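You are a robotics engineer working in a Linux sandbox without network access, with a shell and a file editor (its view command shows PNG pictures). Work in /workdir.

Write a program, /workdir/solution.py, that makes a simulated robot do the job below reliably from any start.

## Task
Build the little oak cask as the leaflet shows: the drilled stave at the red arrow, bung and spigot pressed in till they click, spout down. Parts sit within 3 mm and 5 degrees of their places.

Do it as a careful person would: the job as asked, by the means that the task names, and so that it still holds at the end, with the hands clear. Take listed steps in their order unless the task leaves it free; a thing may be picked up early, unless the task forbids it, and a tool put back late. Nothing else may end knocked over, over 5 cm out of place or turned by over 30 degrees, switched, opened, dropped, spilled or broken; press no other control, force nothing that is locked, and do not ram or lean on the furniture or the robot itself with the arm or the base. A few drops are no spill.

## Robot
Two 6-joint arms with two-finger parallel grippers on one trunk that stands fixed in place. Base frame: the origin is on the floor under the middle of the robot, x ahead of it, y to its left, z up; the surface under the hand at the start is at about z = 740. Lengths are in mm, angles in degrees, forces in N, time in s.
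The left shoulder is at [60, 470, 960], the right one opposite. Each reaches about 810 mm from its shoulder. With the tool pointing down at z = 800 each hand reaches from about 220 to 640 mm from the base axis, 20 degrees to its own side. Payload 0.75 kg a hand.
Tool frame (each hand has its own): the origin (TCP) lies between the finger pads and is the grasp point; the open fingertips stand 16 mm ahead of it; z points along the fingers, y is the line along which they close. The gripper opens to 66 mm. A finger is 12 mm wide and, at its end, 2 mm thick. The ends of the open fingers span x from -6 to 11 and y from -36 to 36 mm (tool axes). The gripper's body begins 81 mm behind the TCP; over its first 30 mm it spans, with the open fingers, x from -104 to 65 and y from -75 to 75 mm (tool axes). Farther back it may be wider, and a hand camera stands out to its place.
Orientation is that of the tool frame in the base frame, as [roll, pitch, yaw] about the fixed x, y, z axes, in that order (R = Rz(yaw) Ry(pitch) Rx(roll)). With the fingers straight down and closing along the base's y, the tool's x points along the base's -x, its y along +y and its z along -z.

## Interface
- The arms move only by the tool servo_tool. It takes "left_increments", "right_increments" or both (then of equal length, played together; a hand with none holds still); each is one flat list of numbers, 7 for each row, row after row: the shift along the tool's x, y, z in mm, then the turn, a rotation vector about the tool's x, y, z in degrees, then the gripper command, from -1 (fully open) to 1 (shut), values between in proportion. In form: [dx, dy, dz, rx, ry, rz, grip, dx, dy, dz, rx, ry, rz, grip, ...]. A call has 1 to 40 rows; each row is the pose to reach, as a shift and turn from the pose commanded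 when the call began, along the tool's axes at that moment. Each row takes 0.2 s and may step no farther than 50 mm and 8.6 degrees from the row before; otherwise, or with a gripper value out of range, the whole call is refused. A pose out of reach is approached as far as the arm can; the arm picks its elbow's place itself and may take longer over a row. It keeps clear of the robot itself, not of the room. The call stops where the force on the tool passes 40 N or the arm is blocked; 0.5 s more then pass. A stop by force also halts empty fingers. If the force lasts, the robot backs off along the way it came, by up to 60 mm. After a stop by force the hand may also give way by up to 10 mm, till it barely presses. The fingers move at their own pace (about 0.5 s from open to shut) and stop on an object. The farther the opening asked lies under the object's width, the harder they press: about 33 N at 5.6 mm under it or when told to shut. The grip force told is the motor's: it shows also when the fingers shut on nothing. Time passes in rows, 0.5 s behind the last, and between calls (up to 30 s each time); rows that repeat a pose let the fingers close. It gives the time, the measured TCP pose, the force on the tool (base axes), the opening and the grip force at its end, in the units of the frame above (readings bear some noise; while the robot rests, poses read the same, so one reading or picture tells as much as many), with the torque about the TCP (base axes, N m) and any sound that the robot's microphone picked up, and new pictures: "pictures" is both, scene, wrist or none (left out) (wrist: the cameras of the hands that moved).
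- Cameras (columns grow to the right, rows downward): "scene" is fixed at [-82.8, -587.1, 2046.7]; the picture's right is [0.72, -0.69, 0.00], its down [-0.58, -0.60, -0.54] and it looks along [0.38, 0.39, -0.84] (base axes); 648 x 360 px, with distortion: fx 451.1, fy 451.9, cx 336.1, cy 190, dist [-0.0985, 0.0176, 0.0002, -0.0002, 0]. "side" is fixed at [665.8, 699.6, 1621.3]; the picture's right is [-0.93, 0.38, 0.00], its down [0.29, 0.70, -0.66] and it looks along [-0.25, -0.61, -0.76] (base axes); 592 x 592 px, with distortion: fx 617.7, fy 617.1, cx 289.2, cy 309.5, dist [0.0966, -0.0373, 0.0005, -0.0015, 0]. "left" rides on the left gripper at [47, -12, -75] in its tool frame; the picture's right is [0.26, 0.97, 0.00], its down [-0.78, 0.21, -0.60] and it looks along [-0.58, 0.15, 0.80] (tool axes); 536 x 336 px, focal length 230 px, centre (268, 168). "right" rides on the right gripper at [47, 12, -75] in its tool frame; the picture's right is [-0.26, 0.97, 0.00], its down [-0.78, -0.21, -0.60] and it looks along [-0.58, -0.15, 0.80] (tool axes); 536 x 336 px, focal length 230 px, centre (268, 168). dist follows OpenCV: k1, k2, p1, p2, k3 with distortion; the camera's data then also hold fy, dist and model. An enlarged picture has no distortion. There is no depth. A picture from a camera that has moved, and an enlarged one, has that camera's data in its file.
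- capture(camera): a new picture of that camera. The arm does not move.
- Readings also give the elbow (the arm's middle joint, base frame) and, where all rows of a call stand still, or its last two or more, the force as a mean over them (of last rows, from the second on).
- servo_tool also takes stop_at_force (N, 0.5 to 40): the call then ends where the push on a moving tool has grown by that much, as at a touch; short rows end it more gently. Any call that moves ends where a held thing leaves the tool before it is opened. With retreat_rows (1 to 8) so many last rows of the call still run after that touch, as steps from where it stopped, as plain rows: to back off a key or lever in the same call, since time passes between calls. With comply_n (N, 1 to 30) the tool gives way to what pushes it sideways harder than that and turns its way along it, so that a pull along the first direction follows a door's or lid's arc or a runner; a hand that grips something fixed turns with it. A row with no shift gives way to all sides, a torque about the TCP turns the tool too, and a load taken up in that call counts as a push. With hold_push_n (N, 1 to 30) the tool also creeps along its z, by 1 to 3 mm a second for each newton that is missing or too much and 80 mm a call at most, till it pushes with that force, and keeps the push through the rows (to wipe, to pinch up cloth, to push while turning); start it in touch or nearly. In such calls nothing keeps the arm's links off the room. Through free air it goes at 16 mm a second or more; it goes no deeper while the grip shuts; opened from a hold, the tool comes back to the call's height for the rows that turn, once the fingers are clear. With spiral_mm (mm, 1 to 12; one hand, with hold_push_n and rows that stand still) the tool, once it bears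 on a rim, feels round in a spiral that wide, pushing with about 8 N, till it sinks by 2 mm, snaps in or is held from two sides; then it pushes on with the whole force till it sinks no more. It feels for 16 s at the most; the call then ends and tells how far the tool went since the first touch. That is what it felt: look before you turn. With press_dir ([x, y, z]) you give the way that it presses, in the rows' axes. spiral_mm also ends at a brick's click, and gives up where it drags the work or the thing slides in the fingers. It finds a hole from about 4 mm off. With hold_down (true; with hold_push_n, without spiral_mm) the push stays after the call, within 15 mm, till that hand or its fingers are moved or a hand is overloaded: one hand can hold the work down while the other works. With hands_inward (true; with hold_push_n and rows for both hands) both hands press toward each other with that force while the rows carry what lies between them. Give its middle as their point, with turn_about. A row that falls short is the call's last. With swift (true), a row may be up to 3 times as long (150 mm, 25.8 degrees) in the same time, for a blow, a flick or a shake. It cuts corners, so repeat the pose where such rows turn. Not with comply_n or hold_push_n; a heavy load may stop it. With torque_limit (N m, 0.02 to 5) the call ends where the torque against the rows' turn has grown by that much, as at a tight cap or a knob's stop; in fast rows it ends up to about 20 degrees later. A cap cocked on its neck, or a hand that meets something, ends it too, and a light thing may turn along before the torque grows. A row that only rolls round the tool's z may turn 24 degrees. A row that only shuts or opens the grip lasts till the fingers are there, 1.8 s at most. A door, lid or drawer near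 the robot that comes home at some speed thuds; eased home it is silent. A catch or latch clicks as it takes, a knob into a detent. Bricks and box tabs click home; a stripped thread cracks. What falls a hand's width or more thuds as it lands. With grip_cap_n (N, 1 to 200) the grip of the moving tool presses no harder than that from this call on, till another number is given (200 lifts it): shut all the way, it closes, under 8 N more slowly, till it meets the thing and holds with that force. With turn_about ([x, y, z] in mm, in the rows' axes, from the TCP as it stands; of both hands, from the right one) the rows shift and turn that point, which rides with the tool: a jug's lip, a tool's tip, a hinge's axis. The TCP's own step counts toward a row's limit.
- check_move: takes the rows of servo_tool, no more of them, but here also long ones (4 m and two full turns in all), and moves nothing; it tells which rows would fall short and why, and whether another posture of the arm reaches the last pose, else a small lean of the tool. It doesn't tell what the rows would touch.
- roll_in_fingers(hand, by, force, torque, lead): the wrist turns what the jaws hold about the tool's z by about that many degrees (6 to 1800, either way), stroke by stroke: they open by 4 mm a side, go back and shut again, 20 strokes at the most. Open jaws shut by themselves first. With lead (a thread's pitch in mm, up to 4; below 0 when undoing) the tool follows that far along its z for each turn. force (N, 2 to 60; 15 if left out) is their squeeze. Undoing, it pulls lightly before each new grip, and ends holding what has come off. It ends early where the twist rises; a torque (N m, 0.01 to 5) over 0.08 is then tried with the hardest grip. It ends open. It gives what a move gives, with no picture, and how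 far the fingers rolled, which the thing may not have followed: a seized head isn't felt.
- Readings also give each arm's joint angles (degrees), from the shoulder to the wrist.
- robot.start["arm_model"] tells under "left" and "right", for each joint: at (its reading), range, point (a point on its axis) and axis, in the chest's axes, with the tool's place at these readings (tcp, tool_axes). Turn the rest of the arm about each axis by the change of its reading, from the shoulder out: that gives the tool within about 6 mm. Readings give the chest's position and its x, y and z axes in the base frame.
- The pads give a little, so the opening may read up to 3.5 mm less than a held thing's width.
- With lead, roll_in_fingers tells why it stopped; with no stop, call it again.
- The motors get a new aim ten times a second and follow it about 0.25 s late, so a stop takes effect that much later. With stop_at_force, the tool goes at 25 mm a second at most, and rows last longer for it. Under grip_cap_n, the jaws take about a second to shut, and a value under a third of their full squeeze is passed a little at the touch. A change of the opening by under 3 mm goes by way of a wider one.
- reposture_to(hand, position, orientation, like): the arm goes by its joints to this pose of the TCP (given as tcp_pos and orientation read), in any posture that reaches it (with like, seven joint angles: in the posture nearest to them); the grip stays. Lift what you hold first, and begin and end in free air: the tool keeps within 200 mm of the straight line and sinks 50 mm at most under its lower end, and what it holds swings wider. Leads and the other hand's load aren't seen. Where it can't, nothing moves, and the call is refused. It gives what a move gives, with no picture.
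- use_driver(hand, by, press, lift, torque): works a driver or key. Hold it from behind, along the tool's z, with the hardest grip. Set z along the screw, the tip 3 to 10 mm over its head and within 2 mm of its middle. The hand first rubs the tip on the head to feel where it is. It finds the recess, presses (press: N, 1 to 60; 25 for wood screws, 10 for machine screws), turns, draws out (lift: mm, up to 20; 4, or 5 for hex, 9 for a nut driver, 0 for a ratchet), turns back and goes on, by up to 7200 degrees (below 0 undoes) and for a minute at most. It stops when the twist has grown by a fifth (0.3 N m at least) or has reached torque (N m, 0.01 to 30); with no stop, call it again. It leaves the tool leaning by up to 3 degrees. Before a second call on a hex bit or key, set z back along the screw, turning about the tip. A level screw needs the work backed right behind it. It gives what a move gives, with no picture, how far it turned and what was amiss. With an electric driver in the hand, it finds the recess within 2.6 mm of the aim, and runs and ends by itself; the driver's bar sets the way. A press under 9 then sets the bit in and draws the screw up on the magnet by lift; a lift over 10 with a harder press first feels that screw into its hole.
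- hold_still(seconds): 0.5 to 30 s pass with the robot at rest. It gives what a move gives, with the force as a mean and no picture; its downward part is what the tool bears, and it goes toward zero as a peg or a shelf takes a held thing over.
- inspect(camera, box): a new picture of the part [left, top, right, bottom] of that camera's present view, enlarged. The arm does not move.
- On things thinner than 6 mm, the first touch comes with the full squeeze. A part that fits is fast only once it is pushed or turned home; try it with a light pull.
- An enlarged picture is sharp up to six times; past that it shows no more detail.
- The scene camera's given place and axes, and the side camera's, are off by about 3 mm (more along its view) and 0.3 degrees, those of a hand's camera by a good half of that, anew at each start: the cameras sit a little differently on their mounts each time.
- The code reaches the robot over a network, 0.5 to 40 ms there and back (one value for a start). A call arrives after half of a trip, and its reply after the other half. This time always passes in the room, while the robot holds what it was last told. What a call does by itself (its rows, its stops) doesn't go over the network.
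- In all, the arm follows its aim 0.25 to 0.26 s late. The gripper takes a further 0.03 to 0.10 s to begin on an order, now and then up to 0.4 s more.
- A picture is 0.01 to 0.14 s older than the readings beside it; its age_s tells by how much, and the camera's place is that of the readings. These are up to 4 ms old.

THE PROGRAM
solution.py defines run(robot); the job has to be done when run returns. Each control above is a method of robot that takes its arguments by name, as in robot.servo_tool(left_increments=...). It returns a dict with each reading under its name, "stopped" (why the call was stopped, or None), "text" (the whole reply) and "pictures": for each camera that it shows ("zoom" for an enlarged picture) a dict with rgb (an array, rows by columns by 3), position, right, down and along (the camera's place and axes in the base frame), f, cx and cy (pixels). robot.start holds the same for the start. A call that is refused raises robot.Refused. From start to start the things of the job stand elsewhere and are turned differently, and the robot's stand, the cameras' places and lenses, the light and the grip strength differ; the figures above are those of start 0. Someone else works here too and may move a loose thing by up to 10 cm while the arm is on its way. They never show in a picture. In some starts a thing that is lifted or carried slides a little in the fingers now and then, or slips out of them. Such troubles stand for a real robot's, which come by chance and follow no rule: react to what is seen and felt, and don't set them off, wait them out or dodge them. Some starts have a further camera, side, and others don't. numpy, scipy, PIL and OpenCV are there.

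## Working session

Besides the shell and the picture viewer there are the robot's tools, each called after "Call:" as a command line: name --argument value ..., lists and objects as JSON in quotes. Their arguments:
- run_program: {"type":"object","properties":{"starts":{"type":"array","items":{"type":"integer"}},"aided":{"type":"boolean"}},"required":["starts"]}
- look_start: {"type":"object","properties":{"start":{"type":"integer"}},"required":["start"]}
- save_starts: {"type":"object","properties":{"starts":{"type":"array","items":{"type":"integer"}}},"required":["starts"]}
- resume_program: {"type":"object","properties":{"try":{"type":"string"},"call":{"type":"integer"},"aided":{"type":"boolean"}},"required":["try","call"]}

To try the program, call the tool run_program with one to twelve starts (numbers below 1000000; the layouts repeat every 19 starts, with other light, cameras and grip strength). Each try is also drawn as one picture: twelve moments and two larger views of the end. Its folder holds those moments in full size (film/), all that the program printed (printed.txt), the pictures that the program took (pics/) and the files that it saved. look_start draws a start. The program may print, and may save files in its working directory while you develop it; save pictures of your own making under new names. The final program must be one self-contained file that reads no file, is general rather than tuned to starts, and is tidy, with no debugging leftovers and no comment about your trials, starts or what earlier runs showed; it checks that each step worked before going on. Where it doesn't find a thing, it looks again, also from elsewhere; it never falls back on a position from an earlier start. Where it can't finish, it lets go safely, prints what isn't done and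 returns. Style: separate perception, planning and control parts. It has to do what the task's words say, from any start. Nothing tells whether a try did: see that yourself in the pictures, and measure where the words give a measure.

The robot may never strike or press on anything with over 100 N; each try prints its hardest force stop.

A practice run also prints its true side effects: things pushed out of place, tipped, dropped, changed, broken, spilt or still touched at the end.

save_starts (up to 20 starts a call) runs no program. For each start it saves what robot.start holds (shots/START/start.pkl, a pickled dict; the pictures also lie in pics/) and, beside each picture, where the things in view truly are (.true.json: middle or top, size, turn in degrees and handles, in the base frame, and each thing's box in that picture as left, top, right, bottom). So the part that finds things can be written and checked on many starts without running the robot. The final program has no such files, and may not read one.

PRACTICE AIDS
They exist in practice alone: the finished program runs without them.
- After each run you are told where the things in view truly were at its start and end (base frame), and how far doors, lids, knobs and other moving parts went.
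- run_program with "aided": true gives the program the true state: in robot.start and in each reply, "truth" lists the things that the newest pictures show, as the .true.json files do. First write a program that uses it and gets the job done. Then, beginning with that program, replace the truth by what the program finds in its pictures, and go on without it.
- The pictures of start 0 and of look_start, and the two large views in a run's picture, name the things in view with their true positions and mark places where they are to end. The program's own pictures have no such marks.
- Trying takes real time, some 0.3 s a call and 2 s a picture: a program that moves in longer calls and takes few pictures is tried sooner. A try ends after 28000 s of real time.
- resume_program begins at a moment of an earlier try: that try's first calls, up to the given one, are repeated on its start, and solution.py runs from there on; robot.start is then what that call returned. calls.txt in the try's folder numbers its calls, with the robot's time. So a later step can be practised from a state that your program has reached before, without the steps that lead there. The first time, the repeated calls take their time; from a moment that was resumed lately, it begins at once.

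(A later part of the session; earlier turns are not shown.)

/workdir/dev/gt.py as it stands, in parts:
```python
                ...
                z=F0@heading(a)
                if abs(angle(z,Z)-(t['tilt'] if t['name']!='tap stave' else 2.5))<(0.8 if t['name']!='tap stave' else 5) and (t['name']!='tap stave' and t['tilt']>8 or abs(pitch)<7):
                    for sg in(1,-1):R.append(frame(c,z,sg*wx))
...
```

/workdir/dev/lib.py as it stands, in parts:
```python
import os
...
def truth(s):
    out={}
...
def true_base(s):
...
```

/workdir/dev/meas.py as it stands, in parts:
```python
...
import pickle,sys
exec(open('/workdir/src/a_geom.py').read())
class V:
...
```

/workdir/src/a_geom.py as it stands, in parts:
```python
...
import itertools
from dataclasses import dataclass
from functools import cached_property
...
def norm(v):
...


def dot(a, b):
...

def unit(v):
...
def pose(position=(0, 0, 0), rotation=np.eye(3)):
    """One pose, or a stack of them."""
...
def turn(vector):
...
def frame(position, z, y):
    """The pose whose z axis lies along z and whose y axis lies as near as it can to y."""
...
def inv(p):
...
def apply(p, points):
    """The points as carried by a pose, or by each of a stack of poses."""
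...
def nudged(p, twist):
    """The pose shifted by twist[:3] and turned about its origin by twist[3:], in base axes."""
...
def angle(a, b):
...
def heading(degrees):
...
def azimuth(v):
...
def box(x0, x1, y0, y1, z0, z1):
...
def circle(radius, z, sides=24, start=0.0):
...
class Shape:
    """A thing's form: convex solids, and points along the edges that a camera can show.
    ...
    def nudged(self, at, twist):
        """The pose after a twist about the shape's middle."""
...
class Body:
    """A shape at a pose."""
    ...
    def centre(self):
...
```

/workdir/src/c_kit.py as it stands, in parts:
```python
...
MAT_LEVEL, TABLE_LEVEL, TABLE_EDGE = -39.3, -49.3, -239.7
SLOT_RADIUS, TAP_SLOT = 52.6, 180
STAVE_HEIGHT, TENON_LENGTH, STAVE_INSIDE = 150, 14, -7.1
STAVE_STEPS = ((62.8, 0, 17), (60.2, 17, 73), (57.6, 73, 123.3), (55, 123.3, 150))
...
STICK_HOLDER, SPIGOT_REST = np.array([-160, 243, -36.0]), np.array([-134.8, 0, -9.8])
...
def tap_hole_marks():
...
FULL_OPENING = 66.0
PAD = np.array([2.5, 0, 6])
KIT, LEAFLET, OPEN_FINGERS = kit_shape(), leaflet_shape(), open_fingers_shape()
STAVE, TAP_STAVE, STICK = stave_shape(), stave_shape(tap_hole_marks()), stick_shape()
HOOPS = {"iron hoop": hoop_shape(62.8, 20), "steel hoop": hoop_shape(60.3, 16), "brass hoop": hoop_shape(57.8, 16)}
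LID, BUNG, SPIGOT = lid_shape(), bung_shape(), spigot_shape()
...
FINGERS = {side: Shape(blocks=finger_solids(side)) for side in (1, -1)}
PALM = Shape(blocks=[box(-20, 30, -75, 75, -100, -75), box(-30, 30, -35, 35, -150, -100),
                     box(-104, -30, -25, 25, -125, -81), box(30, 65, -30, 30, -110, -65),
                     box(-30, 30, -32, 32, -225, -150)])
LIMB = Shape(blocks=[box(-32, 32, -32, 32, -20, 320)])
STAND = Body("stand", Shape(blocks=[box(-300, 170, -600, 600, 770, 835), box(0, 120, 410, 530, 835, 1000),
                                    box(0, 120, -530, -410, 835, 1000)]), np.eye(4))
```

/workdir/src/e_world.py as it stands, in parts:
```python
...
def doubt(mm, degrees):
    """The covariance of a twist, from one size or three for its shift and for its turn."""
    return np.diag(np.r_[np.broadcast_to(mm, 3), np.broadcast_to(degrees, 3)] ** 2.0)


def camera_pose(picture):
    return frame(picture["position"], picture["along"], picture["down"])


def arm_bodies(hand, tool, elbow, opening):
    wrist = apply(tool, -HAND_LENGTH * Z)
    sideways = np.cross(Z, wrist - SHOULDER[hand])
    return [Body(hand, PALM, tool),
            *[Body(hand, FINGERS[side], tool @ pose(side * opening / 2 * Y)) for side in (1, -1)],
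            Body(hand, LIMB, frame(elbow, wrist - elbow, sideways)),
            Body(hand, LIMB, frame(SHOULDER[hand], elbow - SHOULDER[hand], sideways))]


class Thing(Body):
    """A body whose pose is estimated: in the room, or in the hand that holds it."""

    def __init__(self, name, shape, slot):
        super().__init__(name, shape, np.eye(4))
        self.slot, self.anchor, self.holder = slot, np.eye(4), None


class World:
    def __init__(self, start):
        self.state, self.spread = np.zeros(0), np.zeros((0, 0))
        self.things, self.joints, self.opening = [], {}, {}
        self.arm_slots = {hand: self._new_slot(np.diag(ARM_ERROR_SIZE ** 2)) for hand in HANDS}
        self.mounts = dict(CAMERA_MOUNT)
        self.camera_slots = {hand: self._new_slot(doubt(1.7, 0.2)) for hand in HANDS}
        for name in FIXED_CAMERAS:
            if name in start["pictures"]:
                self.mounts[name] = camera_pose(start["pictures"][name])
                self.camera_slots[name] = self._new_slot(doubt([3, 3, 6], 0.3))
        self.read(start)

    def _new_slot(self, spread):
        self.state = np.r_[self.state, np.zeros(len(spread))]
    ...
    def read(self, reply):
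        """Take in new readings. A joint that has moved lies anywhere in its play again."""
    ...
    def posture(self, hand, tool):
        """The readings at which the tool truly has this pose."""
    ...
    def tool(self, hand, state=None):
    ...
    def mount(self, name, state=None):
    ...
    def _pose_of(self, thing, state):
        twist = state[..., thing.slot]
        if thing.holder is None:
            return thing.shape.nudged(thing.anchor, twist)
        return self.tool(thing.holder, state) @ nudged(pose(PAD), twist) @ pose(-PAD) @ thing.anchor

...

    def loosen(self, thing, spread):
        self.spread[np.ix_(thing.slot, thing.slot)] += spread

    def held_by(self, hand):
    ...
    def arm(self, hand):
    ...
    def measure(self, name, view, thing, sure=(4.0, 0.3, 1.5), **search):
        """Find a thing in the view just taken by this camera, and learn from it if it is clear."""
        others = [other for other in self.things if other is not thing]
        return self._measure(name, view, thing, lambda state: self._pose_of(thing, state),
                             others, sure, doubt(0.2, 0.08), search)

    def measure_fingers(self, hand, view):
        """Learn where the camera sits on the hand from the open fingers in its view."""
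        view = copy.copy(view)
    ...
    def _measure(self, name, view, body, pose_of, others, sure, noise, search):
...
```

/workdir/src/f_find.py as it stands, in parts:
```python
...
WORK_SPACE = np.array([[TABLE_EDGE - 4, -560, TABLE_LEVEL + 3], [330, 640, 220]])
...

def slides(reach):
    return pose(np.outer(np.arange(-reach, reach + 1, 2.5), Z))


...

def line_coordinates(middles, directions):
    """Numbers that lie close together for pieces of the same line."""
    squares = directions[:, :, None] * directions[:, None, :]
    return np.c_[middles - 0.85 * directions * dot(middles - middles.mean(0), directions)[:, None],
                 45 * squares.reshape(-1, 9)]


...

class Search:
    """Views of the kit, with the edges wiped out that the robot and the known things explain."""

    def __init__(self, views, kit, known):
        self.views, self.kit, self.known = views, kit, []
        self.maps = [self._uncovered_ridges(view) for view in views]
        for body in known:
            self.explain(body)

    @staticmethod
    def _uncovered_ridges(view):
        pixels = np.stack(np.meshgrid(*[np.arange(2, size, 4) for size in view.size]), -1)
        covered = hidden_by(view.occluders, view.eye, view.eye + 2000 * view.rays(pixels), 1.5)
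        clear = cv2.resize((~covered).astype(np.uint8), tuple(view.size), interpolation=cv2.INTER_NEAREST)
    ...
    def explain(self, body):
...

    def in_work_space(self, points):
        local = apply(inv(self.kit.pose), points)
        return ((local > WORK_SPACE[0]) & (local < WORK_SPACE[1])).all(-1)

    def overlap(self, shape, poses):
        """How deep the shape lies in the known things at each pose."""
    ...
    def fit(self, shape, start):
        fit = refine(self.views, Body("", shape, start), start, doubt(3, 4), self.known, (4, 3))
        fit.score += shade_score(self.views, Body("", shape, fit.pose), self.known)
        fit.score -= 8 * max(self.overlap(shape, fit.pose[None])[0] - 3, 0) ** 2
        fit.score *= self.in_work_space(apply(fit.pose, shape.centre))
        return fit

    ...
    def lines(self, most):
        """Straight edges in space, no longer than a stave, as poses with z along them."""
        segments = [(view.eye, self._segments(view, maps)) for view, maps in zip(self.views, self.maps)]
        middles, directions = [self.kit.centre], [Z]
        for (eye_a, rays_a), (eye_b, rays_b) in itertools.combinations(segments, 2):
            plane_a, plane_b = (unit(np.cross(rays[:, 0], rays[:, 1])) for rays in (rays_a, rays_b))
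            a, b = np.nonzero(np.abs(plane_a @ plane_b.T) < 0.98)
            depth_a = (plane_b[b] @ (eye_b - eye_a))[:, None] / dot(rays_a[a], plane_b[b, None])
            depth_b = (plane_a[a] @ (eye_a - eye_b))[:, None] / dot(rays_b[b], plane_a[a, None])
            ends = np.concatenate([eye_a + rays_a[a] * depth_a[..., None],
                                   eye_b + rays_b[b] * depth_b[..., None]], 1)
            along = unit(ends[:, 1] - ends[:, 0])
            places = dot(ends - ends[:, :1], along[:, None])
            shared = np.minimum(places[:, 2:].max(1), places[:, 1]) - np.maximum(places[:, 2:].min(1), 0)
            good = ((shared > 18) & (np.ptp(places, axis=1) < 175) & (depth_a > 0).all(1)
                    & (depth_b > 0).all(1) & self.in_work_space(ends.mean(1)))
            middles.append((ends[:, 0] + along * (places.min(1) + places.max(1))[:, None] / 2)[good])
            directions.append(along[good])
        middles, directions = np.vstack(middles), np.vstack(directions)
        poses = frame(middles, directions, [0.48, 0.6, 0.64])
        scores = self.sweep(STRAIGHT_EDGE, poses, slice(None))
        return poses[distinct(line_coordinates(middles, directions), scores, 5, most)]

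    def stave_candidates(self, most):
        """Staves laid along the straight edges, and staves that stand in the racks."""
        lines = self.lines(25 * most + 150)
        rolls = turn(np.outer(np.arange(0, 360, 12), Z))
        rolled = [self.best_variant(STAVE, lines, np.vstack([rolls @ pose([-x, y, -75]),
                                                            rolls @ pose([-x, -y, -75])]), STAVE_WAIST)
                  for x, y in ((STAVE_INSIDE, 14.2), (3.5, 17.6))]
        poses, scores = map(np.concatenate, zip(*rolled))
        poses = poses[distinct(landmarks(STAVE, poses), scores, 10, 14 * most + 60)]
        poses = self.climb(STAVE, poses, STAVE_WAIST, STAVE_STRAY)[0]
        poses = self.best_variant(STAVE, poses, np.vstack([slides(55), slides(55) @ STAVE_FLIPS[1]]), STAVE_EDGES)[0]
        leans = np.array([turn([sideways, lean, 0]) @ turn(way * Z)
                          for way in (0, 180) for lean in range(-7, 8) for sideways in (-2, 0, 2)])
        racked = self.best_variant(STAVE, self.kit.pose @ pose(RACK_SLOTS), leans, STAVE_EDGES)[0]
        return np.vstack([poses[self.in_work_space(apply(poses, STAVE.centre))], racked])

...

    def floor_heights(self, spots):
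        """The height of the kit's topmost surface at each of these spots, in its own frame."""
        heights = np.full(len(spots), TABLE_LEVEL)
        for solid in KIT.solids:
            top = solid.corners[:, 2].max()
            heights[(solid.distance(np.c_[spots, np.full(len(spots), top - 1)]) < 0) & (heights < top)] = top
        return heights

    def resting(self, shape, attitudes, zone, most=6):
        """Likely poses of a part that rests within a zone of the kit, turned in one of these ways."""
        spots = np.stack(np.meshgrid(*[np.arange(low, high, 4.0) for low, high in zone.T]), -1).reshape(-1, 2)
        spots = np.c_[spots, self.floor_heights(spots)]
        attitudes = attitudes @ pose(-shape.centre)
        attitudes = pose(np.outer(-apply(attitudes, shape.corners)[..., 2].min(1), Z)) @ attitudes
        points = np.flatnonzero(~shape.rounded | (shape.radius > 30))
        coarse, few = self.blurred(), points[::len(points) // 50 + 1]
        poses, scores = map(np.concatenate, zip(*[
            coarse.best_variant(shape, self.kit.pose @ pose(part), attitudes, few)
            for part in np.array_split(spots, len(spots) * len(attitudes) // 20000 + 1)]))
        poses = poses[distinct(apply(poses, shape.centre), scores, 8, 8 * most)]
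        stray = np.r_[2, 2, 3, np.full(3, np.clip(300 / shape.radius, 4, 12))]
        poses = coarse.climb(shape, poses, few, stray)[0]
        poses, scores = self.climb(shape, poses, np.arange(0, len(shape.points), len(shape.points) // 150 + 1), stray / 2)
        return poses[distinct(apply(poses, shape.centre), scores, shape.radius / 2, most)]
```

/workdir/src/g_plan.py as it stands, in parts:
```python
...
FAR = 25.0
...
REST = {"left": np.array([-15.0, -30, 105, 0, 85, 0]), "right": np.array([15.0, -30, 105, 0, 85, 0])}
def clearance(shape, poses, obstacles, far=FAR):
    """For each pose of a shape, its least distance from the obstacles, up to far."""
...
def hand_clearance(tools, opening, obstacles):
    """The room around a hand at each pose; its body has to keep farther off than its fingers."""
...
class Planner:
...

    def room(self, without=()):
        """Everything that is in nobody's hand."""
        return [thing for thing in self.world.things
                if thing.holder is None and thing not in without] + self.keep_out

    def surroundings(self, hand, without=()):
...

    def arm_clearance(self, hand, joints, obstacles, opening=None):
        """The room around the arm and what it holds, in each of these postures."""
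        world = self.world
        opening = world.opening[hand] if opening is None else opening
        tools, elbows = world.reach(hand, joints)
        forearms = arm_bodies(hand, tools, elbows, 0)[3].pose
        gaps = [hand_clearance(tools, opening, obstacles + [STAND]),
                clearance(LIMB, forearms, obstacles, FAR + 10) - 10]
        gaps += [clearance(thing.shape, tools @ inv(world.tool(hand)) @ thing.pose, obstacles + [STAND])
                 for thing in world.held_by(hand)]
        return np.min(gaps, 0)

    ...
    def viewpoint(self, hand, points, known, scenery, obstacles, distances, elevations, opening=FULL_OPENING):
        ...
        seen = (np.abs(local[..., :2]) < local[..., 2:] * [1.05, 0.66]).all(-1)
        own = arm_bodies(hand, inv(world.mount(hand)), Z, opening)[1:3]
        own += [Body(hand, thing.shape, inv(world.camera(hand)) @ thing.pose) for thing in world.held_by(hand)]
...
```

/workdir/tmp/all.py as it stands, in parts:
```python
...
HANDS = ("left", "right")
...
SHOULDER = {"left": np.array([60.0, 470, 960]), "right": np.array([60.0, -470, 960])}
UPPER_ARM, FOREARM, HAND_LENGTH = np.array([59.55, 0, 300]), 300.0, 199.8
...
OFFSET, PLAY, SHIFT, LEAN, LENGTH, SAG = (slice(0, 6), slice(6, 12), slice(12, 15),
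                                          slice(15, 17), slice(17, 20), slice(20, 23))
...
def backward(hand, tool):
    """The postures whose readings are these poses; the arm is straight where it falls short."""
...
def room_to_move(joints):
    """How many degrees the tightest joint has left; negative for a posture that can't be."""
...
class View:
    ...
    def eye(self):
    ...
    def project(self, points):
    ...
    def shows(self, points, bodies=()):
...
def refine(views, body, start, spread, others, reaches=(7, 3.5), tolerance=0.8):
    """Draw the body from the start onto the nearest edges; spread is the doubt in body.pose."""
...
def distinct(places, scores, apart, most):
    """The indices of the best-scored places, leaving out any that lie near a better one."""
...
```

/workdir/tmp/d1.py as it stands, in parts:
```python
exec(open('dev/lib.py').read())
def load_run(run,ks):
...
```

```bash
cd /workdir && mkdir -p old && cp -r src old/src1 && python3 - <<'E'
s=open('src/e_world.py').read()
s=s.replace('''    """A body whose pose is estimated: in the room, or in the hand that holds it."""
''','''    """A body whose pose is estimated: against the kit, or in the hand that holds it."""
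''')
s=s.replace('''        self.read(start)

    def _new_slot''','''        self.free_slots = []
        self.kit = Thing("kit", KIT, self._new_slot(IN_FRONT_DOUBT))
        self.kit.anchor = IN_FRONT
        self.things.append(self.kit)
        self.read(start)

    def _new_slot''')
s=s.replace('''    return np.diag(np.r_[np.broadcast_to(mm, 3), np.broadcast_to(degrees, 3)] ** 2.0)
''','''    return np.diag(np.r_[np.broadcast_to(mm, 3), np.broadcast_to(degrees, 3)] ** 2.0)


IN_FRONT, IN_FRONT_DOUBT = pose([520, 0, 740 - TABLE_LEVEL]), doubt([50, 70, 4], [0.1, 0.1, 2])
''')
a=s.index('        if thing.holder is None:\n            return thing.shape.nudged');b=s.index('    def loosen')
s=s[:a]+'''        if thing.holder:
            return self.tool(thing.holder, state) @ nudged(pose(PAD), twist) @ pose(-PAD) @ thing.anchor
        placed = thing.shape.nudged(thing.anchor, twist)
        return placed if thing is self.kit else self._pose_of(self.kit, state) @ placed

    def _refresh(self):
        for thing in self.things:
            thing.pose = self._pose_of(thing, self.state)

    def on_kit(self, at):
        """A pose as it reads in the kit's frame."""
        return inv(self.kit.pose) @ at

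    def add(self, name, shape, at, spread):
        thing = Thing(name, shape, self.free_slots.pop() if self.free_slots else self._new_slot(spread))
        self.things.append(thing)
        self.put(thing, at, spread)
        return thing

    def forget(self, thing):
        self.things.remove(thing)
        self.free_slots.append(thing.slot)

    def put(self, thing, at, spread, holder=None):
        """Start afresh on a thing. The doubt of a held one is about the pads, in the tool's axes."""
        thing.holder, thing.anchor = holder, inv(self.tool(holder) if holder else self.kit.pose) @ at
        self.state[thing.slot] = self.spread[thing.slot] = self.spread[:, thing.slot] = 0
        self.loosen(thing, spread)
        self._refresh()

'''+s[b:]
s=s.replace('''        others = [other for other in self.things if other is not thing]
        return self._measure(name, view, thing, lambda state: self._pose_of(thing, state),
                             others, sure, doubt(0.2, 0.08), search)
''','''        others = [other for other in self.things if other is not thing]
        noise, ray = doubt(0.15, 0.08), thing.centre - view.eye
        noise[:3, :3] += np.outer(ray, ray) * (0 if thing is self.kit else 0.003) ** 2
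        return self._measure(name, view, thing, lambda state: self._pose_of(thing, state),
                             others, sure, noise, search)
''')
open('src/e_world.py','w').write(s)

s=open('src/f_find.py').read()
s=s.replace('''    """Views of the kit, with the edges wiped out that the robot and the known things explain."""

    def __init__(self, views, kit, known):
        self.views, self.kit, self.known = views, kit, []
''','''    """Views in the kit's frame, with the edges wiped out that the robot and known things explain."""

    def __init__(self, views, known):
        self.views, self.known = views, []
''')
s=s.replace('''    def in_work_space(self, points):
        local = apply(inv(self.kit.pose), points)
        return ((local > WORK_SPACE[0]) & (local < WORK_SPACE[1])).all(-1)

''','').replace("self.in_work_space","in_work_space").replace("[self.kit.centre], [Z]","[0 * Z], [Z]").replace("self.kit.pose @ pose(","pose(")
a=s.index('    def floor_heights');b=s.index('    def resting')
s=s[:a]+s[b:]
s=s.replace("self.floor_heights","floor_heights")
s=s.replace('''def slides(reach)''','''HOOP_COLOURS = {"iron hoop": (-1.7, 0.35), "steel hoop": (-0.42, 0.17), "brass hoop": (-0.5, 1.4)}


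def in_work_space(points):
    return ((points > WORK_SPACE[0]) & (points < WORK_SPACE[1])).all(-1)


def floor_heights(spots):
    """The height of the kit's topmost surface at each of these spots."""
    heights = np.full(len(spots), TABLE_LEVEL)
    for solid in KIT.solids:
        top = solid.corners[:, 2].max()
        heights[(solid.distance(np.c_[spots, np.full(len(spots), top - 1)]) < 0) & (heights < top)] = top
    return heights


def slides(reach)''').replace("6])\n\n\nHOOP_COLOURS","6])\nHOOP_COLOURS")
s=s.replace('''class Search:''','''def hoop_metal(views, body, others):
    """Which hoop has the lightness and the warmth of this one's wall."""
    outward = circle(1, 0, 36)
    points = apply(body.pose, body.shape.centre + outward * (body.shape.corners[:, 0].max() - 1))
    colours = [np.zeros((1, 2))]
    for view in views:
        steep = np.abs(dot(unit(view.eye - points), outward @ body.pose[:3, :3].T))
        u, v = np.round(view.project(points[(steep > 0.35) & view.shows(points, others)])).astype(int).T
        red, green, blue = (view.rgb[v, u] + 8.0).T
        colours.append(np.log(np.c_[green / view.middle_shade, red / blue]))
    colour = np.median(np.vstack(colours), 0)
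    return min(HOOP_COLOURS, key=lambda name: norm(colour - HOOP_COLOURS[name]))


def drilled_score(views, at, others):
    """How clearly a stave at this pose shows the tap hole and its ring."""
    return refine(views, Body("", TAP_HOLE_ONLY, at), at, doubt(0.6, 0.2), others, (3,)).score


class Search:''')
open('src/f_find.py','w').write(s)
s=open('src/c_kit.py').read()
s=s.replace("HOOPS = {","TAP_HOLE_ONLY = Shape(marks=tap_hole_marks(), blocks=[box(-6, 6, -9, 9, 45, 64)])\nHOOPS = {")
open('src/c_kit.py','w').write(s)
E
cat > src/g2_grips.py <<'E'


# ======================================================================================
# Planning: how each part can be gripped, and the chain of grips from where it lies to its seat.
# ======================================================================================

TIP = 16.0
STAND_OFF = 60.0
JOINT_MARGIN = 3.0


@dataclass
class Grip:
    """The tool's pose in a part's frame, the width between the pads, and how unwelcome it is."""
    pose: np.ndarray
    width: float
    cost: float = 0.0
    hand: str = None
    family: int = None
    opening: float = FULL_OPENING
    way_out: np.ndarray = None


def grips_about(contact, closing, width, depths=(10,), cost=0.0):
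    """Grips from all sides that close along one line; depth is how far the fingertips pass it."""
    square = frame(contact, Z if abs(closing @ Z) < 0.9 else X, closing)
    return [Grip(square @ turn(side * Y) @ turn(flip * Z) @ pose([-PAD[0], 0, depth - TIP]), width,
                 cost + 0.12 * (max(depths) - depth))
            for side in range(0, 360, 15) for flip in (0, 180) for depth in depths]


def stave_grips():
    grips = []
    for height in (30, 58, 86, 110, 135, 142):
        radius = next(radius for radius, _, top in STAVE_STEPS if height < top)
        outside, corner = radius - SLOT_RADIUS, radius * heading(17.4) - SLOT_RADIUS * X
        grips += grips_about([(outside + STAVE_INSIDE) / 2, 0, height], X, outside - STAVE_INSIDE,
                             cost=0.3 * (height > 140))
        grips += grips_about([corner[0], 0, height], Y, 2 * corner[1], (7, 3, 0), 0.2 + 0.4 * (height > 140))
    return grips


class Kind:
    """What is common to parts of one sort: their shape, their grips and how they come to rest."""

    def __init__(self, shape, grips, rests=(), round_=False):
        self.shape = shape
        self.spins = turn(np.outer(np.arange(0, 360, 15 if round_ else 360), Z))
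        self.rests = np.array([turn(way * Z) @ turn(rest) for rest in rests
                               for way in range(0, 360, 360 if round_ and not np.any(rest % 180) else 20)])
        self._grips = grips

    @cached_property
    def grips(self):
        """Those grips in which only the pads touch the part, numbered by family."""
        tools = np.array([grip.pose for grip in self._grips])
        widths = np.array([grip.width for grip in self._grips])
        part = [Body("", Shape(blocks=[solid.corners for solid in self.shape.solids]), np.eye(4))]
        fits = hand_clearance(tools, widths + 5, part) > 0.5
        return [replace(grip, family=k) for k, grip in enumerate(itertools.compress(self._grips, fits))]

    def all_grips(self):
        return [replace(grip, pose=spin @ grip.pose) for spin in self.spins for grip in self.grips]


def hoop_kind(shape):
    radius, _, height = shape.corners.max(0)
    grips = [grip for grip in grips_about([radius - 1, 0, height - 3], X, 2.1, (6,)) if grip.pose[2, 2] < -0.3]
    return Kind(shape, grips, [0 * X], True)


KINDS = {
    "stick": Kind(STICK, [grip for height in (25, 55, 85, 108) for grip in grips_about(height * Z, Y, 17.2, (8, 5))],
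                  [90 * X], True),
    "tap stave": Kind(TAP_STAVE, stave_grips()),
    "stave": Kind(STAVE, stave_grips()),
    **{name: hoop_kind(shape) for name, shape in HOOPS.items()},
    "lid": Kind(LID, grips_about(17.5 * Z, Y, 40, (8, 5)), [0 * X, 180 * X], True),
    "bung": Kind(BUNG, grips_about(8 * Z, Y, 27.8, (8, 5)), [0 * X, 68 * X, 180 * X], True),
    "spigot": Kind(SPIGOT, grips_about([-21, 0, 1], Y, 15, (7, 4)) + grips_about([-15, 0, 7.1], Z, 29.1, (5, 2), 1),
                   [90 * X, -90 * X]),
}


@dataclass
class Seat:
    """Where a part belongs: its pose in the frame of its host, and how it gets there.

    It enters along way, with tip first, for a length of engage; before that it comes from aside.
    It may be let go short of the seat by any of shorts.
    """
    host: Thing
    goal: np.ndarray
    way: np.ndarray
    tip: np.ndarray
    engage: float
    shorts: tuple = (0,)
    aside: np.ndarray = 0 * X

    def at(self, height, aside=0.0):
        return self.host.pose @ self.goal @ pose(aside * self.aside - height * self.way)


@dataclass
class Placing:
    """A way to seat a held part: how it is spun, where it is let go and how the hand leaves."""
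    cost: float
    spin: np.ndarray
    short: float
    opening: float
    way_out: np.ndarray


def strain(joints):
    """A cost for postures near the joints' ends; infinite for those that can't be."""
    room = room_to_move(joints)
    return np.where(room > JOINT_MARGIN, 0.08 * np.maximum(14 - room, 0), np.inf)


class GripPlanner:
    def __init__(self, planner):
        self.planner, self.world = planner, planner.world
        random = np.random.default_rng(2)
        self.meetings = pose(random.uniform([310, -170, 880], [520, 170, 1080], (2000, 3)),
                             Rotation.random(2000, random).as_matrix())

    def _strain(self, hand, *tool_poses):
        """The worst strain over several stacks of tool poses; later stacks are tried where needed."""
        worst = np.zeros(len(tool_poses[0]))
        for tools in tool_poses:
            live = np.flatnonzero(np.isfinite(worst))
            if len(live):
                worst[live] = np.maximum(worst[live], strain(self.world.posture(hand, tools[live])))
        return worst

    def _open_hand(self, hand, tools, widths, thing, obstacles, margins):
        """For a hand that comes to or leaves these poses: the cost, its opening and its way out."""
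        best = np.full(len(tools), np.inf), np.zeros(len(tools)), np.zeros((len(tools), 3))
        back, firm = -tools[:, :3, 2], [body for body in obstacles if body.name != "kit"]
        level = [body for body in obstacles if body.name == "kit"]
        for margin, ways in itertools.product(margins, (back, unit(back + 2 * Z))):
            openings = np.minimum(widths + margin, FULL_OPENING)
            cost = (self._strain(hand, tools, pose(STAND_OFF * ways) @ tools)
                    + 0.08 * (margins[0] - margin) + 0.1 * (ways is not back))
            room = np.full(len(tools), FAR)
            for distance in (0, 8, 18, 35, STAND_OFF):
                live = np.flatnonzero(np.isfinite(cost) & (room > 0.8) & (cost < best[0]))
                if not len(live):
                    break
                moved, opening = pose(distance * ways[live]) @ tools[live], openings[live]
                room[live] = np.min([room[live], hand_clearance(moved, opening, firm) - distance / 20,
                                     hand_clearance(moved, opening, level) + 1.0,
                                     hand_clearance(moved, opening, [thing]) + 3], 0)
            cost += np.where(room > 0.8, 0.3 * np.maximum(4 - room, 0), np.inf)
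            better = cost < best[0]
            for kept, new in zip(best, (cost, openings, ways)):
                kept[better] = new[better]
        live = np.flatnonzero(np.isfinite(best[0]))
        if len(live):
            forearms = self.planner.forearms(hand, self.world.posture(hand, tools[live]))
            best[0][live[clearance(LIMB, forearms, obstacles) < 12]] = np.inf
        return best

    def is_pinned(self, thing):
        """Whether another part lies on this one."""
        others = [other for other in self.world.things if other.name in KINDS and other is not thing]
        room = clearance(thing.shape, pose(np.outer([0, 8, 16, 28, 45], Z)) @ thing.pose, others)
        return room[1:].min() < min(room[0], 0) - 2.5

    def ways_to_take(self, thing, shunned=()):
        grips = KINDS[thing.name].all_grips()
        tools, widths = thing.pose @ np.array([grip.pose for grip in grips]), np.array([g.width for g in grips])
        ways = []
        for hand in HANDS:
            lift = self._strain(hand, tools, pose(40 * Z) @ tools)
            live = np.flatnonzero(np.isfinite(lift) & (tools[:, 2, 2] < 0.3))
            if len(live):
                found = self._open_hand(hand, tools[live], widths[live], thing,
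                                        self.planner.room([thing], True) + [STAND], (18, 13, 8))
                ways += [replace(grips[k], hand=hand, opening=opening, way_out=way_out,
                                 cost=grips[k].cost + cost + lift[k] + 1.5 * shunned.count((hand, grips[k].family)))
                         for k, cost, opening, way_out in zip(live, *found) if np.isfinite(cost)]
        return ways

    def placings(self, hand, thing, grips, seat):
        """For each grip, the best way in which this hand can seat the part with it, or None."""
        spins = KINDS[thing.name].spins
        held = (spins[:, None] @ np.array([grip.pose for grip in grips])).reshape(-1, 4, 4)
        widths = np.tile([grip.width for grip in grips], len(spins))
        obstacles = self.planner.room([thing], True) + [STAND]
        coming = [seat.at(seat.engage + 25, 1) @ held, seat.at(seat.engage + 3, 1) @ held,
                  seat.at(seat.engage + 3) @ held]
        costs = self._strain(hand, *coming)
        for tools in coming:
            live = np.flatnonzero(np.isfinite(costs))
            costs[live[hand_clearance(tools[live], widths[live], obstacles) < 3]] = np.inf
        best, live = [None] * len(grips), np.flatnonzero(np.isfinite(costs))
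        for rank, short in enumerate(seat.shorts if len(live) else ()):
            found = self._open_hand(hand, seat.at(short) @ held[live], widths[live],
                                    Body("", thing.shape, seat.at(short)), obstacles, (12, 7))
            for k, cost, opening, way_out in zip(live, *found):
                cost, j = cost + costs[k] + 0.5 * rank, k % len(grips)
                if cost < (best[j].cost if best[j] else np.inf):
                    best[j] = Placing(cost, spins[k // len(grips)], short, opening, way_out)
        return best

    def ways_to_seat(self, thing, seat):
        """The grips, one of each family, from which a hand can seat the part."""
        grips = KINDS[thing.name].grips
        return [replace(grip, hand=hand, cost=grip.cost + placing.cost) for hand in HANDS
                for grip, placing in zip(grips, self.placings(hand, thing, grips, seat)) if placing]

    def _meeting_strain(self, shape, grip):
        tools = self.meetings @ pose(-shape.centre) @ grip.pose
        joints = backward(grip.hand, tools) - self.world.state[self.world.arm_slots[grip.hand]][OFFSET]
        return strain(joints) + np.where(room_to_move(joints) > 8, 0, np.inf)

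    @staticmethod
    def _room_between(giver, takers):
        """How far each taker's hand stays from the giver's, as the one comes and the other leaves."""
        tools, openings = np.array([grip.pose for grip in takers]), np.array([grip.width + 16 for grip in takers])
        return np.min([hand_clearance(tools @ pose(-b * Z), openings,
                                      hand_bodies("", giver.pose @ pose(-a * Z), giver.width + 14))
                       for a, b in ((0, 0), (0, 30), (30, 0))], 0)

    def meeting(self, thing, giver, taker, strains):
        """The pose at which the part can pass from one grip to the other, or None."""
        planner, world = self.planner, self.world
        costs = strains + (self.meetings[:, 2, 3] - 880) / 200
        parts = self.meetings[[k for k in np.argsort(costs)[:30] if np.isfinite(costs[k])]] @ pose(-thing.shape.centre)
        obstacles = planner.room([thing])
        for grip, back in itertools.product((giver, taker), (0, STAND_OFF)):
            if len(parts):
                joints = world.posture(grip.hand, parts @ grip.pose @ pose(-back * Z))
                parts = parts[(room_to_move(joints) > JOINT_MARGIN) & (clearance(thing.shape, parts, obstacles) > 24)
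                              & (planner.arm_clearance(grip.hand, joints, obstacles, FULL_OPENING, False) > 20)]
        for part in parts:
            giving = arm_bodies(giver.hand, *world.reach(giver.hand, world.posture(giver.hand, part @ giver.pose)), 40)
            taking = world.posture(taker.hand, part @ taker.pose @ pose(np.outer([0, -STAND_OFF], Z)))
            if (planner.arm_clearance(taker.hand, taking, giving[3:], FULL_OPENING, False).min() > 20
                    and clearance(LIMB, planner.forearms(taker.hand, taking), giving).min() > 24):
                return part
        return None

    def _passes(self, thing, givers, takers):
        """Yield (cost, giver, taker, strains) for the pairs of grips that may meet."""
        reach = {}

        def strains_of(grip):
            if id(grip) not in reach:
                reach[id(grip)] = self._meeting_strain(thing.shape, grip)
            return reach[id(grip)]

        for giver in givers:
            others = [taker for taker in takers if taker.hand != giver.hand]
            for taker, room in zip(others, self._room_between(giver, others) if others else ()):
                if room > 12:
                    strains = strains_of(giver) + strains_of(taker)
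                    count = np.isfinite(strains).sum()
                    if count:
                        yield 2 + 0.08 * (FAR - room) + 1 / count + strains.min(), giver, taker, strains

    def chain(self, thing, firsts, lasts):
        """The cheapest row of grips from one of the firsts to a family of the lasts.

        Returns (cost, first grip, the grip that takes over from it or None, where they meet) or None.
        """
        kind, last_cost = KINDS[thing.name], {(grip.hand, grip.family): grip.cost for grip in lasts}
        direct = [(grip.cost + last_cost[grip.hand, grip.family], grip, None, None)
                  for grip in firsts if (grip.hand, grip.family) in last_cost]
        best = min(direct, key=lambda plan: plan[0], default=None)
        if not firsts or not lasts or (best and best[0] < 2.5 + min(g.cost for g in firsts) + min(last_cost.values())):
            return best
        firsts, lasts = varied(firsts, 12), varied(lasts, 12)
        lasts = [replace(grip, pose=spin @ grip.pose) for grip in lasts for spin in kind.spins[::4]]
        plans = [(giver.cost + cost + taker.cost, giver, taker, strains)
                 for cost, giver, taker, strains in self._passes(thing, firsts, lasts)]
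        found = self._first_workable(thing, plans)
        if not found and not best:
            middles = [replace(grip, hand=hand) for hand in HANDS for grip in kind.all_grips() if grip.cost < 0.25]
            middles = [middles[k] for k in self.planner.random.permutation(len(middles))[:160]]
            onward = {}
            for cost, last, middle, strains in self._passes(thing, lasts, middles):
                if np.isfinite(strains).sum() > 3:
                    onward[id(middle)] = min(onward.get(id(middle), np.inf), cost + last.cost)
            plans = [(giver.cost + cost + taker.cost + onward[id(taker)], giver, taker, strains)
                     for cost, giver, taker, strains in self._passes(thing, firsts, [g for g in middles if id(g) in onward])]
            found = self._first_workable(thing, plans)
        return min(filter(None, (best, found)), key=lambda plan: plan[0], default=None)

    def _first_workable(self, thing, plans):
        for cost, giver, taker, strains in sorted(plans, key=lambda plan: plan[0])[:25]:
            part = self.meeting(thing, giver, taker, strains)
            if part is not None:
                return cost, giver, taker, part
        return None


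def varied(grips, most):
    """The cheapest grips of each hand, leaving out those much like a cheaper one."""
    chosen = []
    for hand in HANDS:
        own = [grip for grip in grips if grip.hand == hand]
        if own:
            places = apply(np.array([grip.pose for grip in own]), np.array([0 * X, -50 * Z, 30 * X])).reshape(-1, 9)
            chosen += [own[k] for k in distinct(places, -np.array([grip.cost for grip in own]), 24, most)]
    return chosen
E
git mv 2>/dev/null; mv src/g_plan.py src/g1_plan.py
python3 - <<'E'
s=open('/workdir/src/a_geom.py').read()
s=s.replace("from dataclasses import dataclass","from dataclasses import dataclass, field, replace")
open('/workdir/src/a_geom.py','w').write(s)
s=open('/workdir/src/g2_grips.py').read()
s=s.replace("aside: np.ndarray = 0 * X","aside: np.ndarray = field(default_factory=lambda: 0 * X)")
open('/workdir/src/g2_grips.py','w').write(s)
s=open('/workdir/src/e_world.py').read()
a=s.index('def arm_bodies');b=s.index('class Thing')
s=s[:a]+'''def hand_bodies(hand, tool, opening):
    return [Body(hand, PALM, tool),
            *[Body(hand, FINGERS[side], tool @ pose(side * opening / 2 * Y)) for side in (1, -1)]]


def arm_bodies(hand, tool, elbow, opening):
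    """The palm, the two fingers, the forearm and the upper arm."""
    wrist = apply(tool, -HAND_LENGTH * Z)
    sideways = np.cross(Z, wrist - SHOULDER[hand])
    return hand_bodies(hand, tool, opening) + [Body(hand, LIMB, frame(elbow, wrist - elbow, sideways)),
                                               Body(hand, LIMB, frame(SHOULDER[hand], elbow - SHOULDER[hand], sideways))]


'''+s[b:]
open('/workdir/src/e_world.py','w').write(s)
s=open('/workdir/src/g1_plan.py').read()
s=s.replace('''    def room(self, without=()):
        """Everything that is in nobody's hand."""
        return [thing for thing in self.world.things
                if thing.holder is None and thing not in without] + self.keep_out
''','''    def room(self, without=(), only_seen=False):
        """Everything that is in nobody's hand, and the space where unseen things may be."""
        seen = [thing for thing in self.world.things if thing.holder is None and thing not in without]
        return seen if only_seen else seen + self.keep_out
''')
a=s.index('    def arm_clearance');b=s.index('    def line')
s=s[:a]+'''    def forearms(self, hand, joints):
        return arm_bodies(hand, *self.world.reach(hand, joints), 0)[3].pose

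    def arm_clearance(self, hand, joints, obstacles, opening=None, laden=True):
        """The room around the arm and what it holds, in each of these postures."""
        world = self.world
        opening = world.opening[hand] if opening is None else opening
        tools = world.reach(hand, joints)[0]
        gaps = [hand_clearance(tools, opening, obstacles + [STAND]),
                clearance(LIMB, self.forearms(hand, joints), obstacles, FAR + 10) - 10]
        gaps += [clearance(thing.shape, tools @ inv(world.tool(hand)) @ thing.pose, obstacles + [STAND])
                 for thing in world.held_by(hand) if laden]
        return np.min(gaps, 0)

'''+s[b:]
s=s.replace("own = arm_bodies(hand, inv(world.mount(hand)), Z, opening)[1:3]","own = hand_bodies(hand, inv(world.mount(hand)), opening)[1:]")
open('/workdir/src/g1_plan.py','w').write(s)
E
cat > dev/fake.py <<'E'
# an offline world for a layout, from the truth (needs dev/lib.py)
def fake_world(s):
    st=pickle.load(open(f'/workdir/shots/{s}/start.pkl','rb'));w=World(st);base=true_base(s)
    w.kit.anchor=pose(base);w._refresh();T={t['name']:t for t in truth(s)};sp=doubt(1,1)
    w.joints=dict(REST)
    run=glob.glob(f'/workdir/runs/01[013]_start{s}')[0];d=pickle.load(open(run+'/v009.pkl','rb'))['things']
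    w.add('leaflet',LEAFLET,w.kit.pose@inv(d[0][1])@d[1][1],sp)
    w.add('stick',STICK,w.kit.pose@pose(STICK_HOLDER),sp);w.add('spigot',SPIGOT,w.kit.pose@pose(SPIGOT_REST),sp)
    for g,t in zip(pickle.load(open(f'/workdir/dev/gt{s}.pkl','rb')),[t for t in truth(s) if 'stave' in t['name']]):
        n='tap stave' if t['name']=='tap stave' else 'stave';w.add(n,KINDS[n].shape,w.kit.pose@g,sp)
    for n,m in [(n,n) for n in HOOPS]+[('lid','cask lid'),('bung','cork bung')]:
        if m in T:
            sh=KINDS[n].shape;R=turn(T[m]['yaw']*Z)@turn((T[m]['tilt'] if n=='bung' else 0)*X)
            w.add(n,sh,pose(np.array(T[m]['centre'])+(Z*2 if n in HOOPS and T[m]['tilt'] else 0))@R@pose(-sh.centre),sp)
    return w
E
cat > tmp/p1.py <<'E'
exec(open('dev/lib.py').read());exec(open('dev/fake.py').read())
def desc(g):
    if g is None:return '-'
    return f"{g.hand[0]}:w{g.width:.0f},z{apply(g.pose,PAD)[2]:.0f},a{angle(g.pose[:3,2],-Z):.0f}"
for s in map(int,sys.argv[1:]):
    w=fake_world(s);P=Planner(w);G=GripPlanner(P);kit=w.kit;by=lambda n:[t for t in w.things if t.name==n and not hasattr(t,'done')]
    steps=[('stick',lambda:Seat(kit,pose(-16*Z),-Z,0*Z,16))]
    for az in (180,0,36,-36,72,-72,108,-108,144,-144):
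        steps.append(('tap stave' if az==180 else 'stave',lambda az=az:Seat(kit,turn(az*Z)@pose(SLOT_RADIUS*X),-Z,-14*Z,14,(0,4,7),14*X)))
    for n in HOOPS:steps.append((n,lambda n=n:Seat(kit,pose((150-(7 if n=='iron hoop' else 4))*Z),-Z,0*Z,7)))
    steps+=[('lid',lambda:Seat(kit,pose(150*Z),-Z,-8*Z,8)),('bung',lambda:Seat(kit,pose(173*Z),-Z,-15*Z,15,(0,3))),('spigot',lambda:Seat(kit,pose([-60.5,0,54.6]),X,13*X,13))]
    print('layout',s,true_base(s)[:2])
    for n,seat in steps:
        seat=seat();t0=time.process_time();c=by(n)
        if not c:print(' ',n,'absent');continue
        lasts=G.ways_to_seat(c[0],seat);t1=time.process_time();plans=[]
        free=[t for t in c if not G.is_pinned(t)] or c
        for t in sorted(free,key=lambda t:-t.centre[2]):
            f=G.ways_to_take(t);p=G.chain(t,f,lasts)
            if p:break
        print(f"  {n} {azimuth(seat.goal[:3,3]):.0f}: lasts L{sum(g.hand=='left' for g in lasts)} R{sum(g.hand=='right' for g in lasts)} best {desc(min(lasts,key=lambda g:g.cost,default=None))} {min([g.cost for g in lasts],default=9):.1f} firsts {len(f)}",p and (f'{p[0]:.1f}',desc(p[1]),desc(p[2])),f'{t1-t0:.1f}s {time.process_time()-t1:.1f}s',flush=True)
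        t.done=1;w.put(t,seat.at(0) if n not in HOOPS else kit.pose@pose({'i':17,'s':73,'b':123}[n[0]]*Z),doubt(1,1))
E
(python3 tmp/p1.py 0 > tmp/o1 2>&1 & python3 tmp/p1.py 1 > tmp/o2 2>&1; wait); cat tmp/o1 tmp/o2
```

```text
layout 0 [518. -20.]
  stick -180: lasts L108 R112 best l:w17,z56,a45 0.0 firsts 1802 ('0.0', 'l:w17,z56,a45', '-') 5.4s 11.2s
  tap stave 180: lasts L185 R221 best l:w15,z30,a60 0.0 firsts 260 ('0.0', 'l:w15,z58,a60', '-') 4.9s 1.5s
  stave 0: lasts L0 R13 best r:w9,z135,a75 0.9 firsts 114 ('3.1', 'l:w36,z28,a135', 'r:w9,z135,a75') 0.9s 4.9s
  stave 36: lasts L42 R0 best l:w12,z86,a75 0.0 firsts 237 ('4.0', 'l:w12,z110,a15', 'r:w15,z30,a105') 2.1s 3.4s
  stave -36: lasts L0 R48 best r:w15,z58,a75 0.0 firsts 120 ('2.2', 'l:w34,z85,a105', 'r:w9,z135,a45') 1.9s 1.7s
  stave 72: lasts L41 R0 best l:w15,z58,a75 0.0 firsts 136 ('4.2', 'l:w34,z110,a90', 'r:w15,z30,a105') 2.1s 3.8s
  stave -72: lasts L0 R49 best r:w15,z58,a75 0.0 firsts 124 ('3.0', 'l:w36,z56,a135', 'r:w9,z135,a75') 2.2s 3.3s
  stave 108: lasts L17 R6 best r:w9,z135,a45 0.1 firsts 102 ('3.2', 'l:w36,z30,a90', 'r:w9,z135,a45') 2.4s 2.0s
  stave -108: lasts L2 R22 best r:w9,z135,a30 0.0 firsts 0 None 2.9s 0.5s
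  stave 144: lasts L11 R2 best r:w9,z142,a30 0.9 firsts 0 None 1.9s 0.3s
  stave -144: lasts L2 R8 best l:w9,z142,a45 1.7 firsts 42 ('5.1', 'l:w36,z28,a120', 'r:w33,z145,a75') 1.9s 0.7s
  iron hoop 0: lasts L0 R0 best - 9.0 firsts 0 None 0.7s 0.7s
  steel hoop 0: lasts L0 R0 best - 9.0 firsts 0 None 0.8s 1.7s
  brass hoop 0: lasts L0 R0 best - 9.0 firsts 0 None 0.9s 0.8s
  lid 0: lasts L22 R30 best l:w40,z18,a75 0.0 firsts 202 ('0.0', 'r:w40,z19,a45', '-') 4.8s 2.2s
  bung 0: lasts L32 R40 best l:w28,z8,a90 0.4 firsts 388 ('1.0', 'l:w28,z9,a45', '-') 20.5s 5.6s
  spigot 180: lasts L16 R22 best l:w15,z2,a60 0.0 firsts 32 ('0.0', 'l:w15,z3,a45', '-') 1.4s 1.2s
layout 1 [568.  30.]
  stick -180: lasts L108 R80 best l:w17,z56,a60 0.0 firsts 1946 ('0.0', 'l:w17,z56,a45', '-') 3.3s 8.5s
  tap stave 180: lasts L197 R139 best l:w15,z58,a60 0.0 firsts 256 ('0.0', 'l:w15,z58,a60', '-') 4.6s 1.3s
  stave 0: lasts L0 R0 best - 9.0 firsts 202 None 0.5s 7.3s
  stave 36: lasts L42 R0 best l:w15,z58,a75 0.0 firsts 201 ('4.0', 'l:w12,z110,a30', 'r:w15,z58,a120') 1.3s 3.0s
  stave -36: lasts L0 R35 best r:w9,z135,a90 0.1 firsts 125 ('2.9', 'l:w34,z85,a105', 'r:w9,z135,a60') 1.6s 3.1s
  stave 72: lasts L40 R0 best l:w12,z86,a75 0.0 firsts 188 ('4.2', 'l:w34,z112,a45', 'r:w15,z30,a105') 1.9s 4.0s
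  stave -72: lasts L0 R35 best r:w12,z86,a75 0.0 firsts 31 ('3.5', 'l:w36,z58,a90', 'r:w9,z135,a60') 1.7s 3.4s
  stave 108: lasts L18 R0 best l:w9,z135,a45 0.1 firsts 41 ('4.8', 'l:w36,z30,a90', 'r:w34,z109,a105') 2.0s 2.7s
  stave -108: lasts L5 R9 best l:w9,z135,a45 0.6 firsts 0 None 2.1s 0.5s
  stave 144: lasts L4 R1 best r:w9,z142,a45 1.7 firsts 0 None 1.6s 0.2s
  stave -144: lasts L4 R6 best l:w9,z142,a30 1.4 firsts 57 ('5.7', 'l:w34,z91,a45', 'r:w33,z145,a75') 2.0s 1.1s
  iron hoop 0: lasts L0 R0 best - 9.0 firsts 0 None 0.6s 0.6s
  steel hoop 0: lasts L0 R0 best - 9.0 firsts 0 None 0.7s 1.1s
  brass hoop 0: lasts L0 R0 best - 9.0 firsts 0 None 0.7s 0.6s
  lid 0: lasts L22 R22 best l:w40,z18,a75 0.0 firsts 228 ('0.2', 'r:w40,z18,a60', '-') 4.5s 1.6s
  bung 0: lasts L32 R24 best l:w28,z8,a90 0.4 firsts 182 ('0.7', 'l:w28,z9,a45', '-') 16.8s 5.6s
  spigot 180: lasts L18 R19 best l:w15,z2,a75 0.0 firsts 34 ('0.0', 'l:w15,z2,a60', '-') 1.3s 0.7s
```

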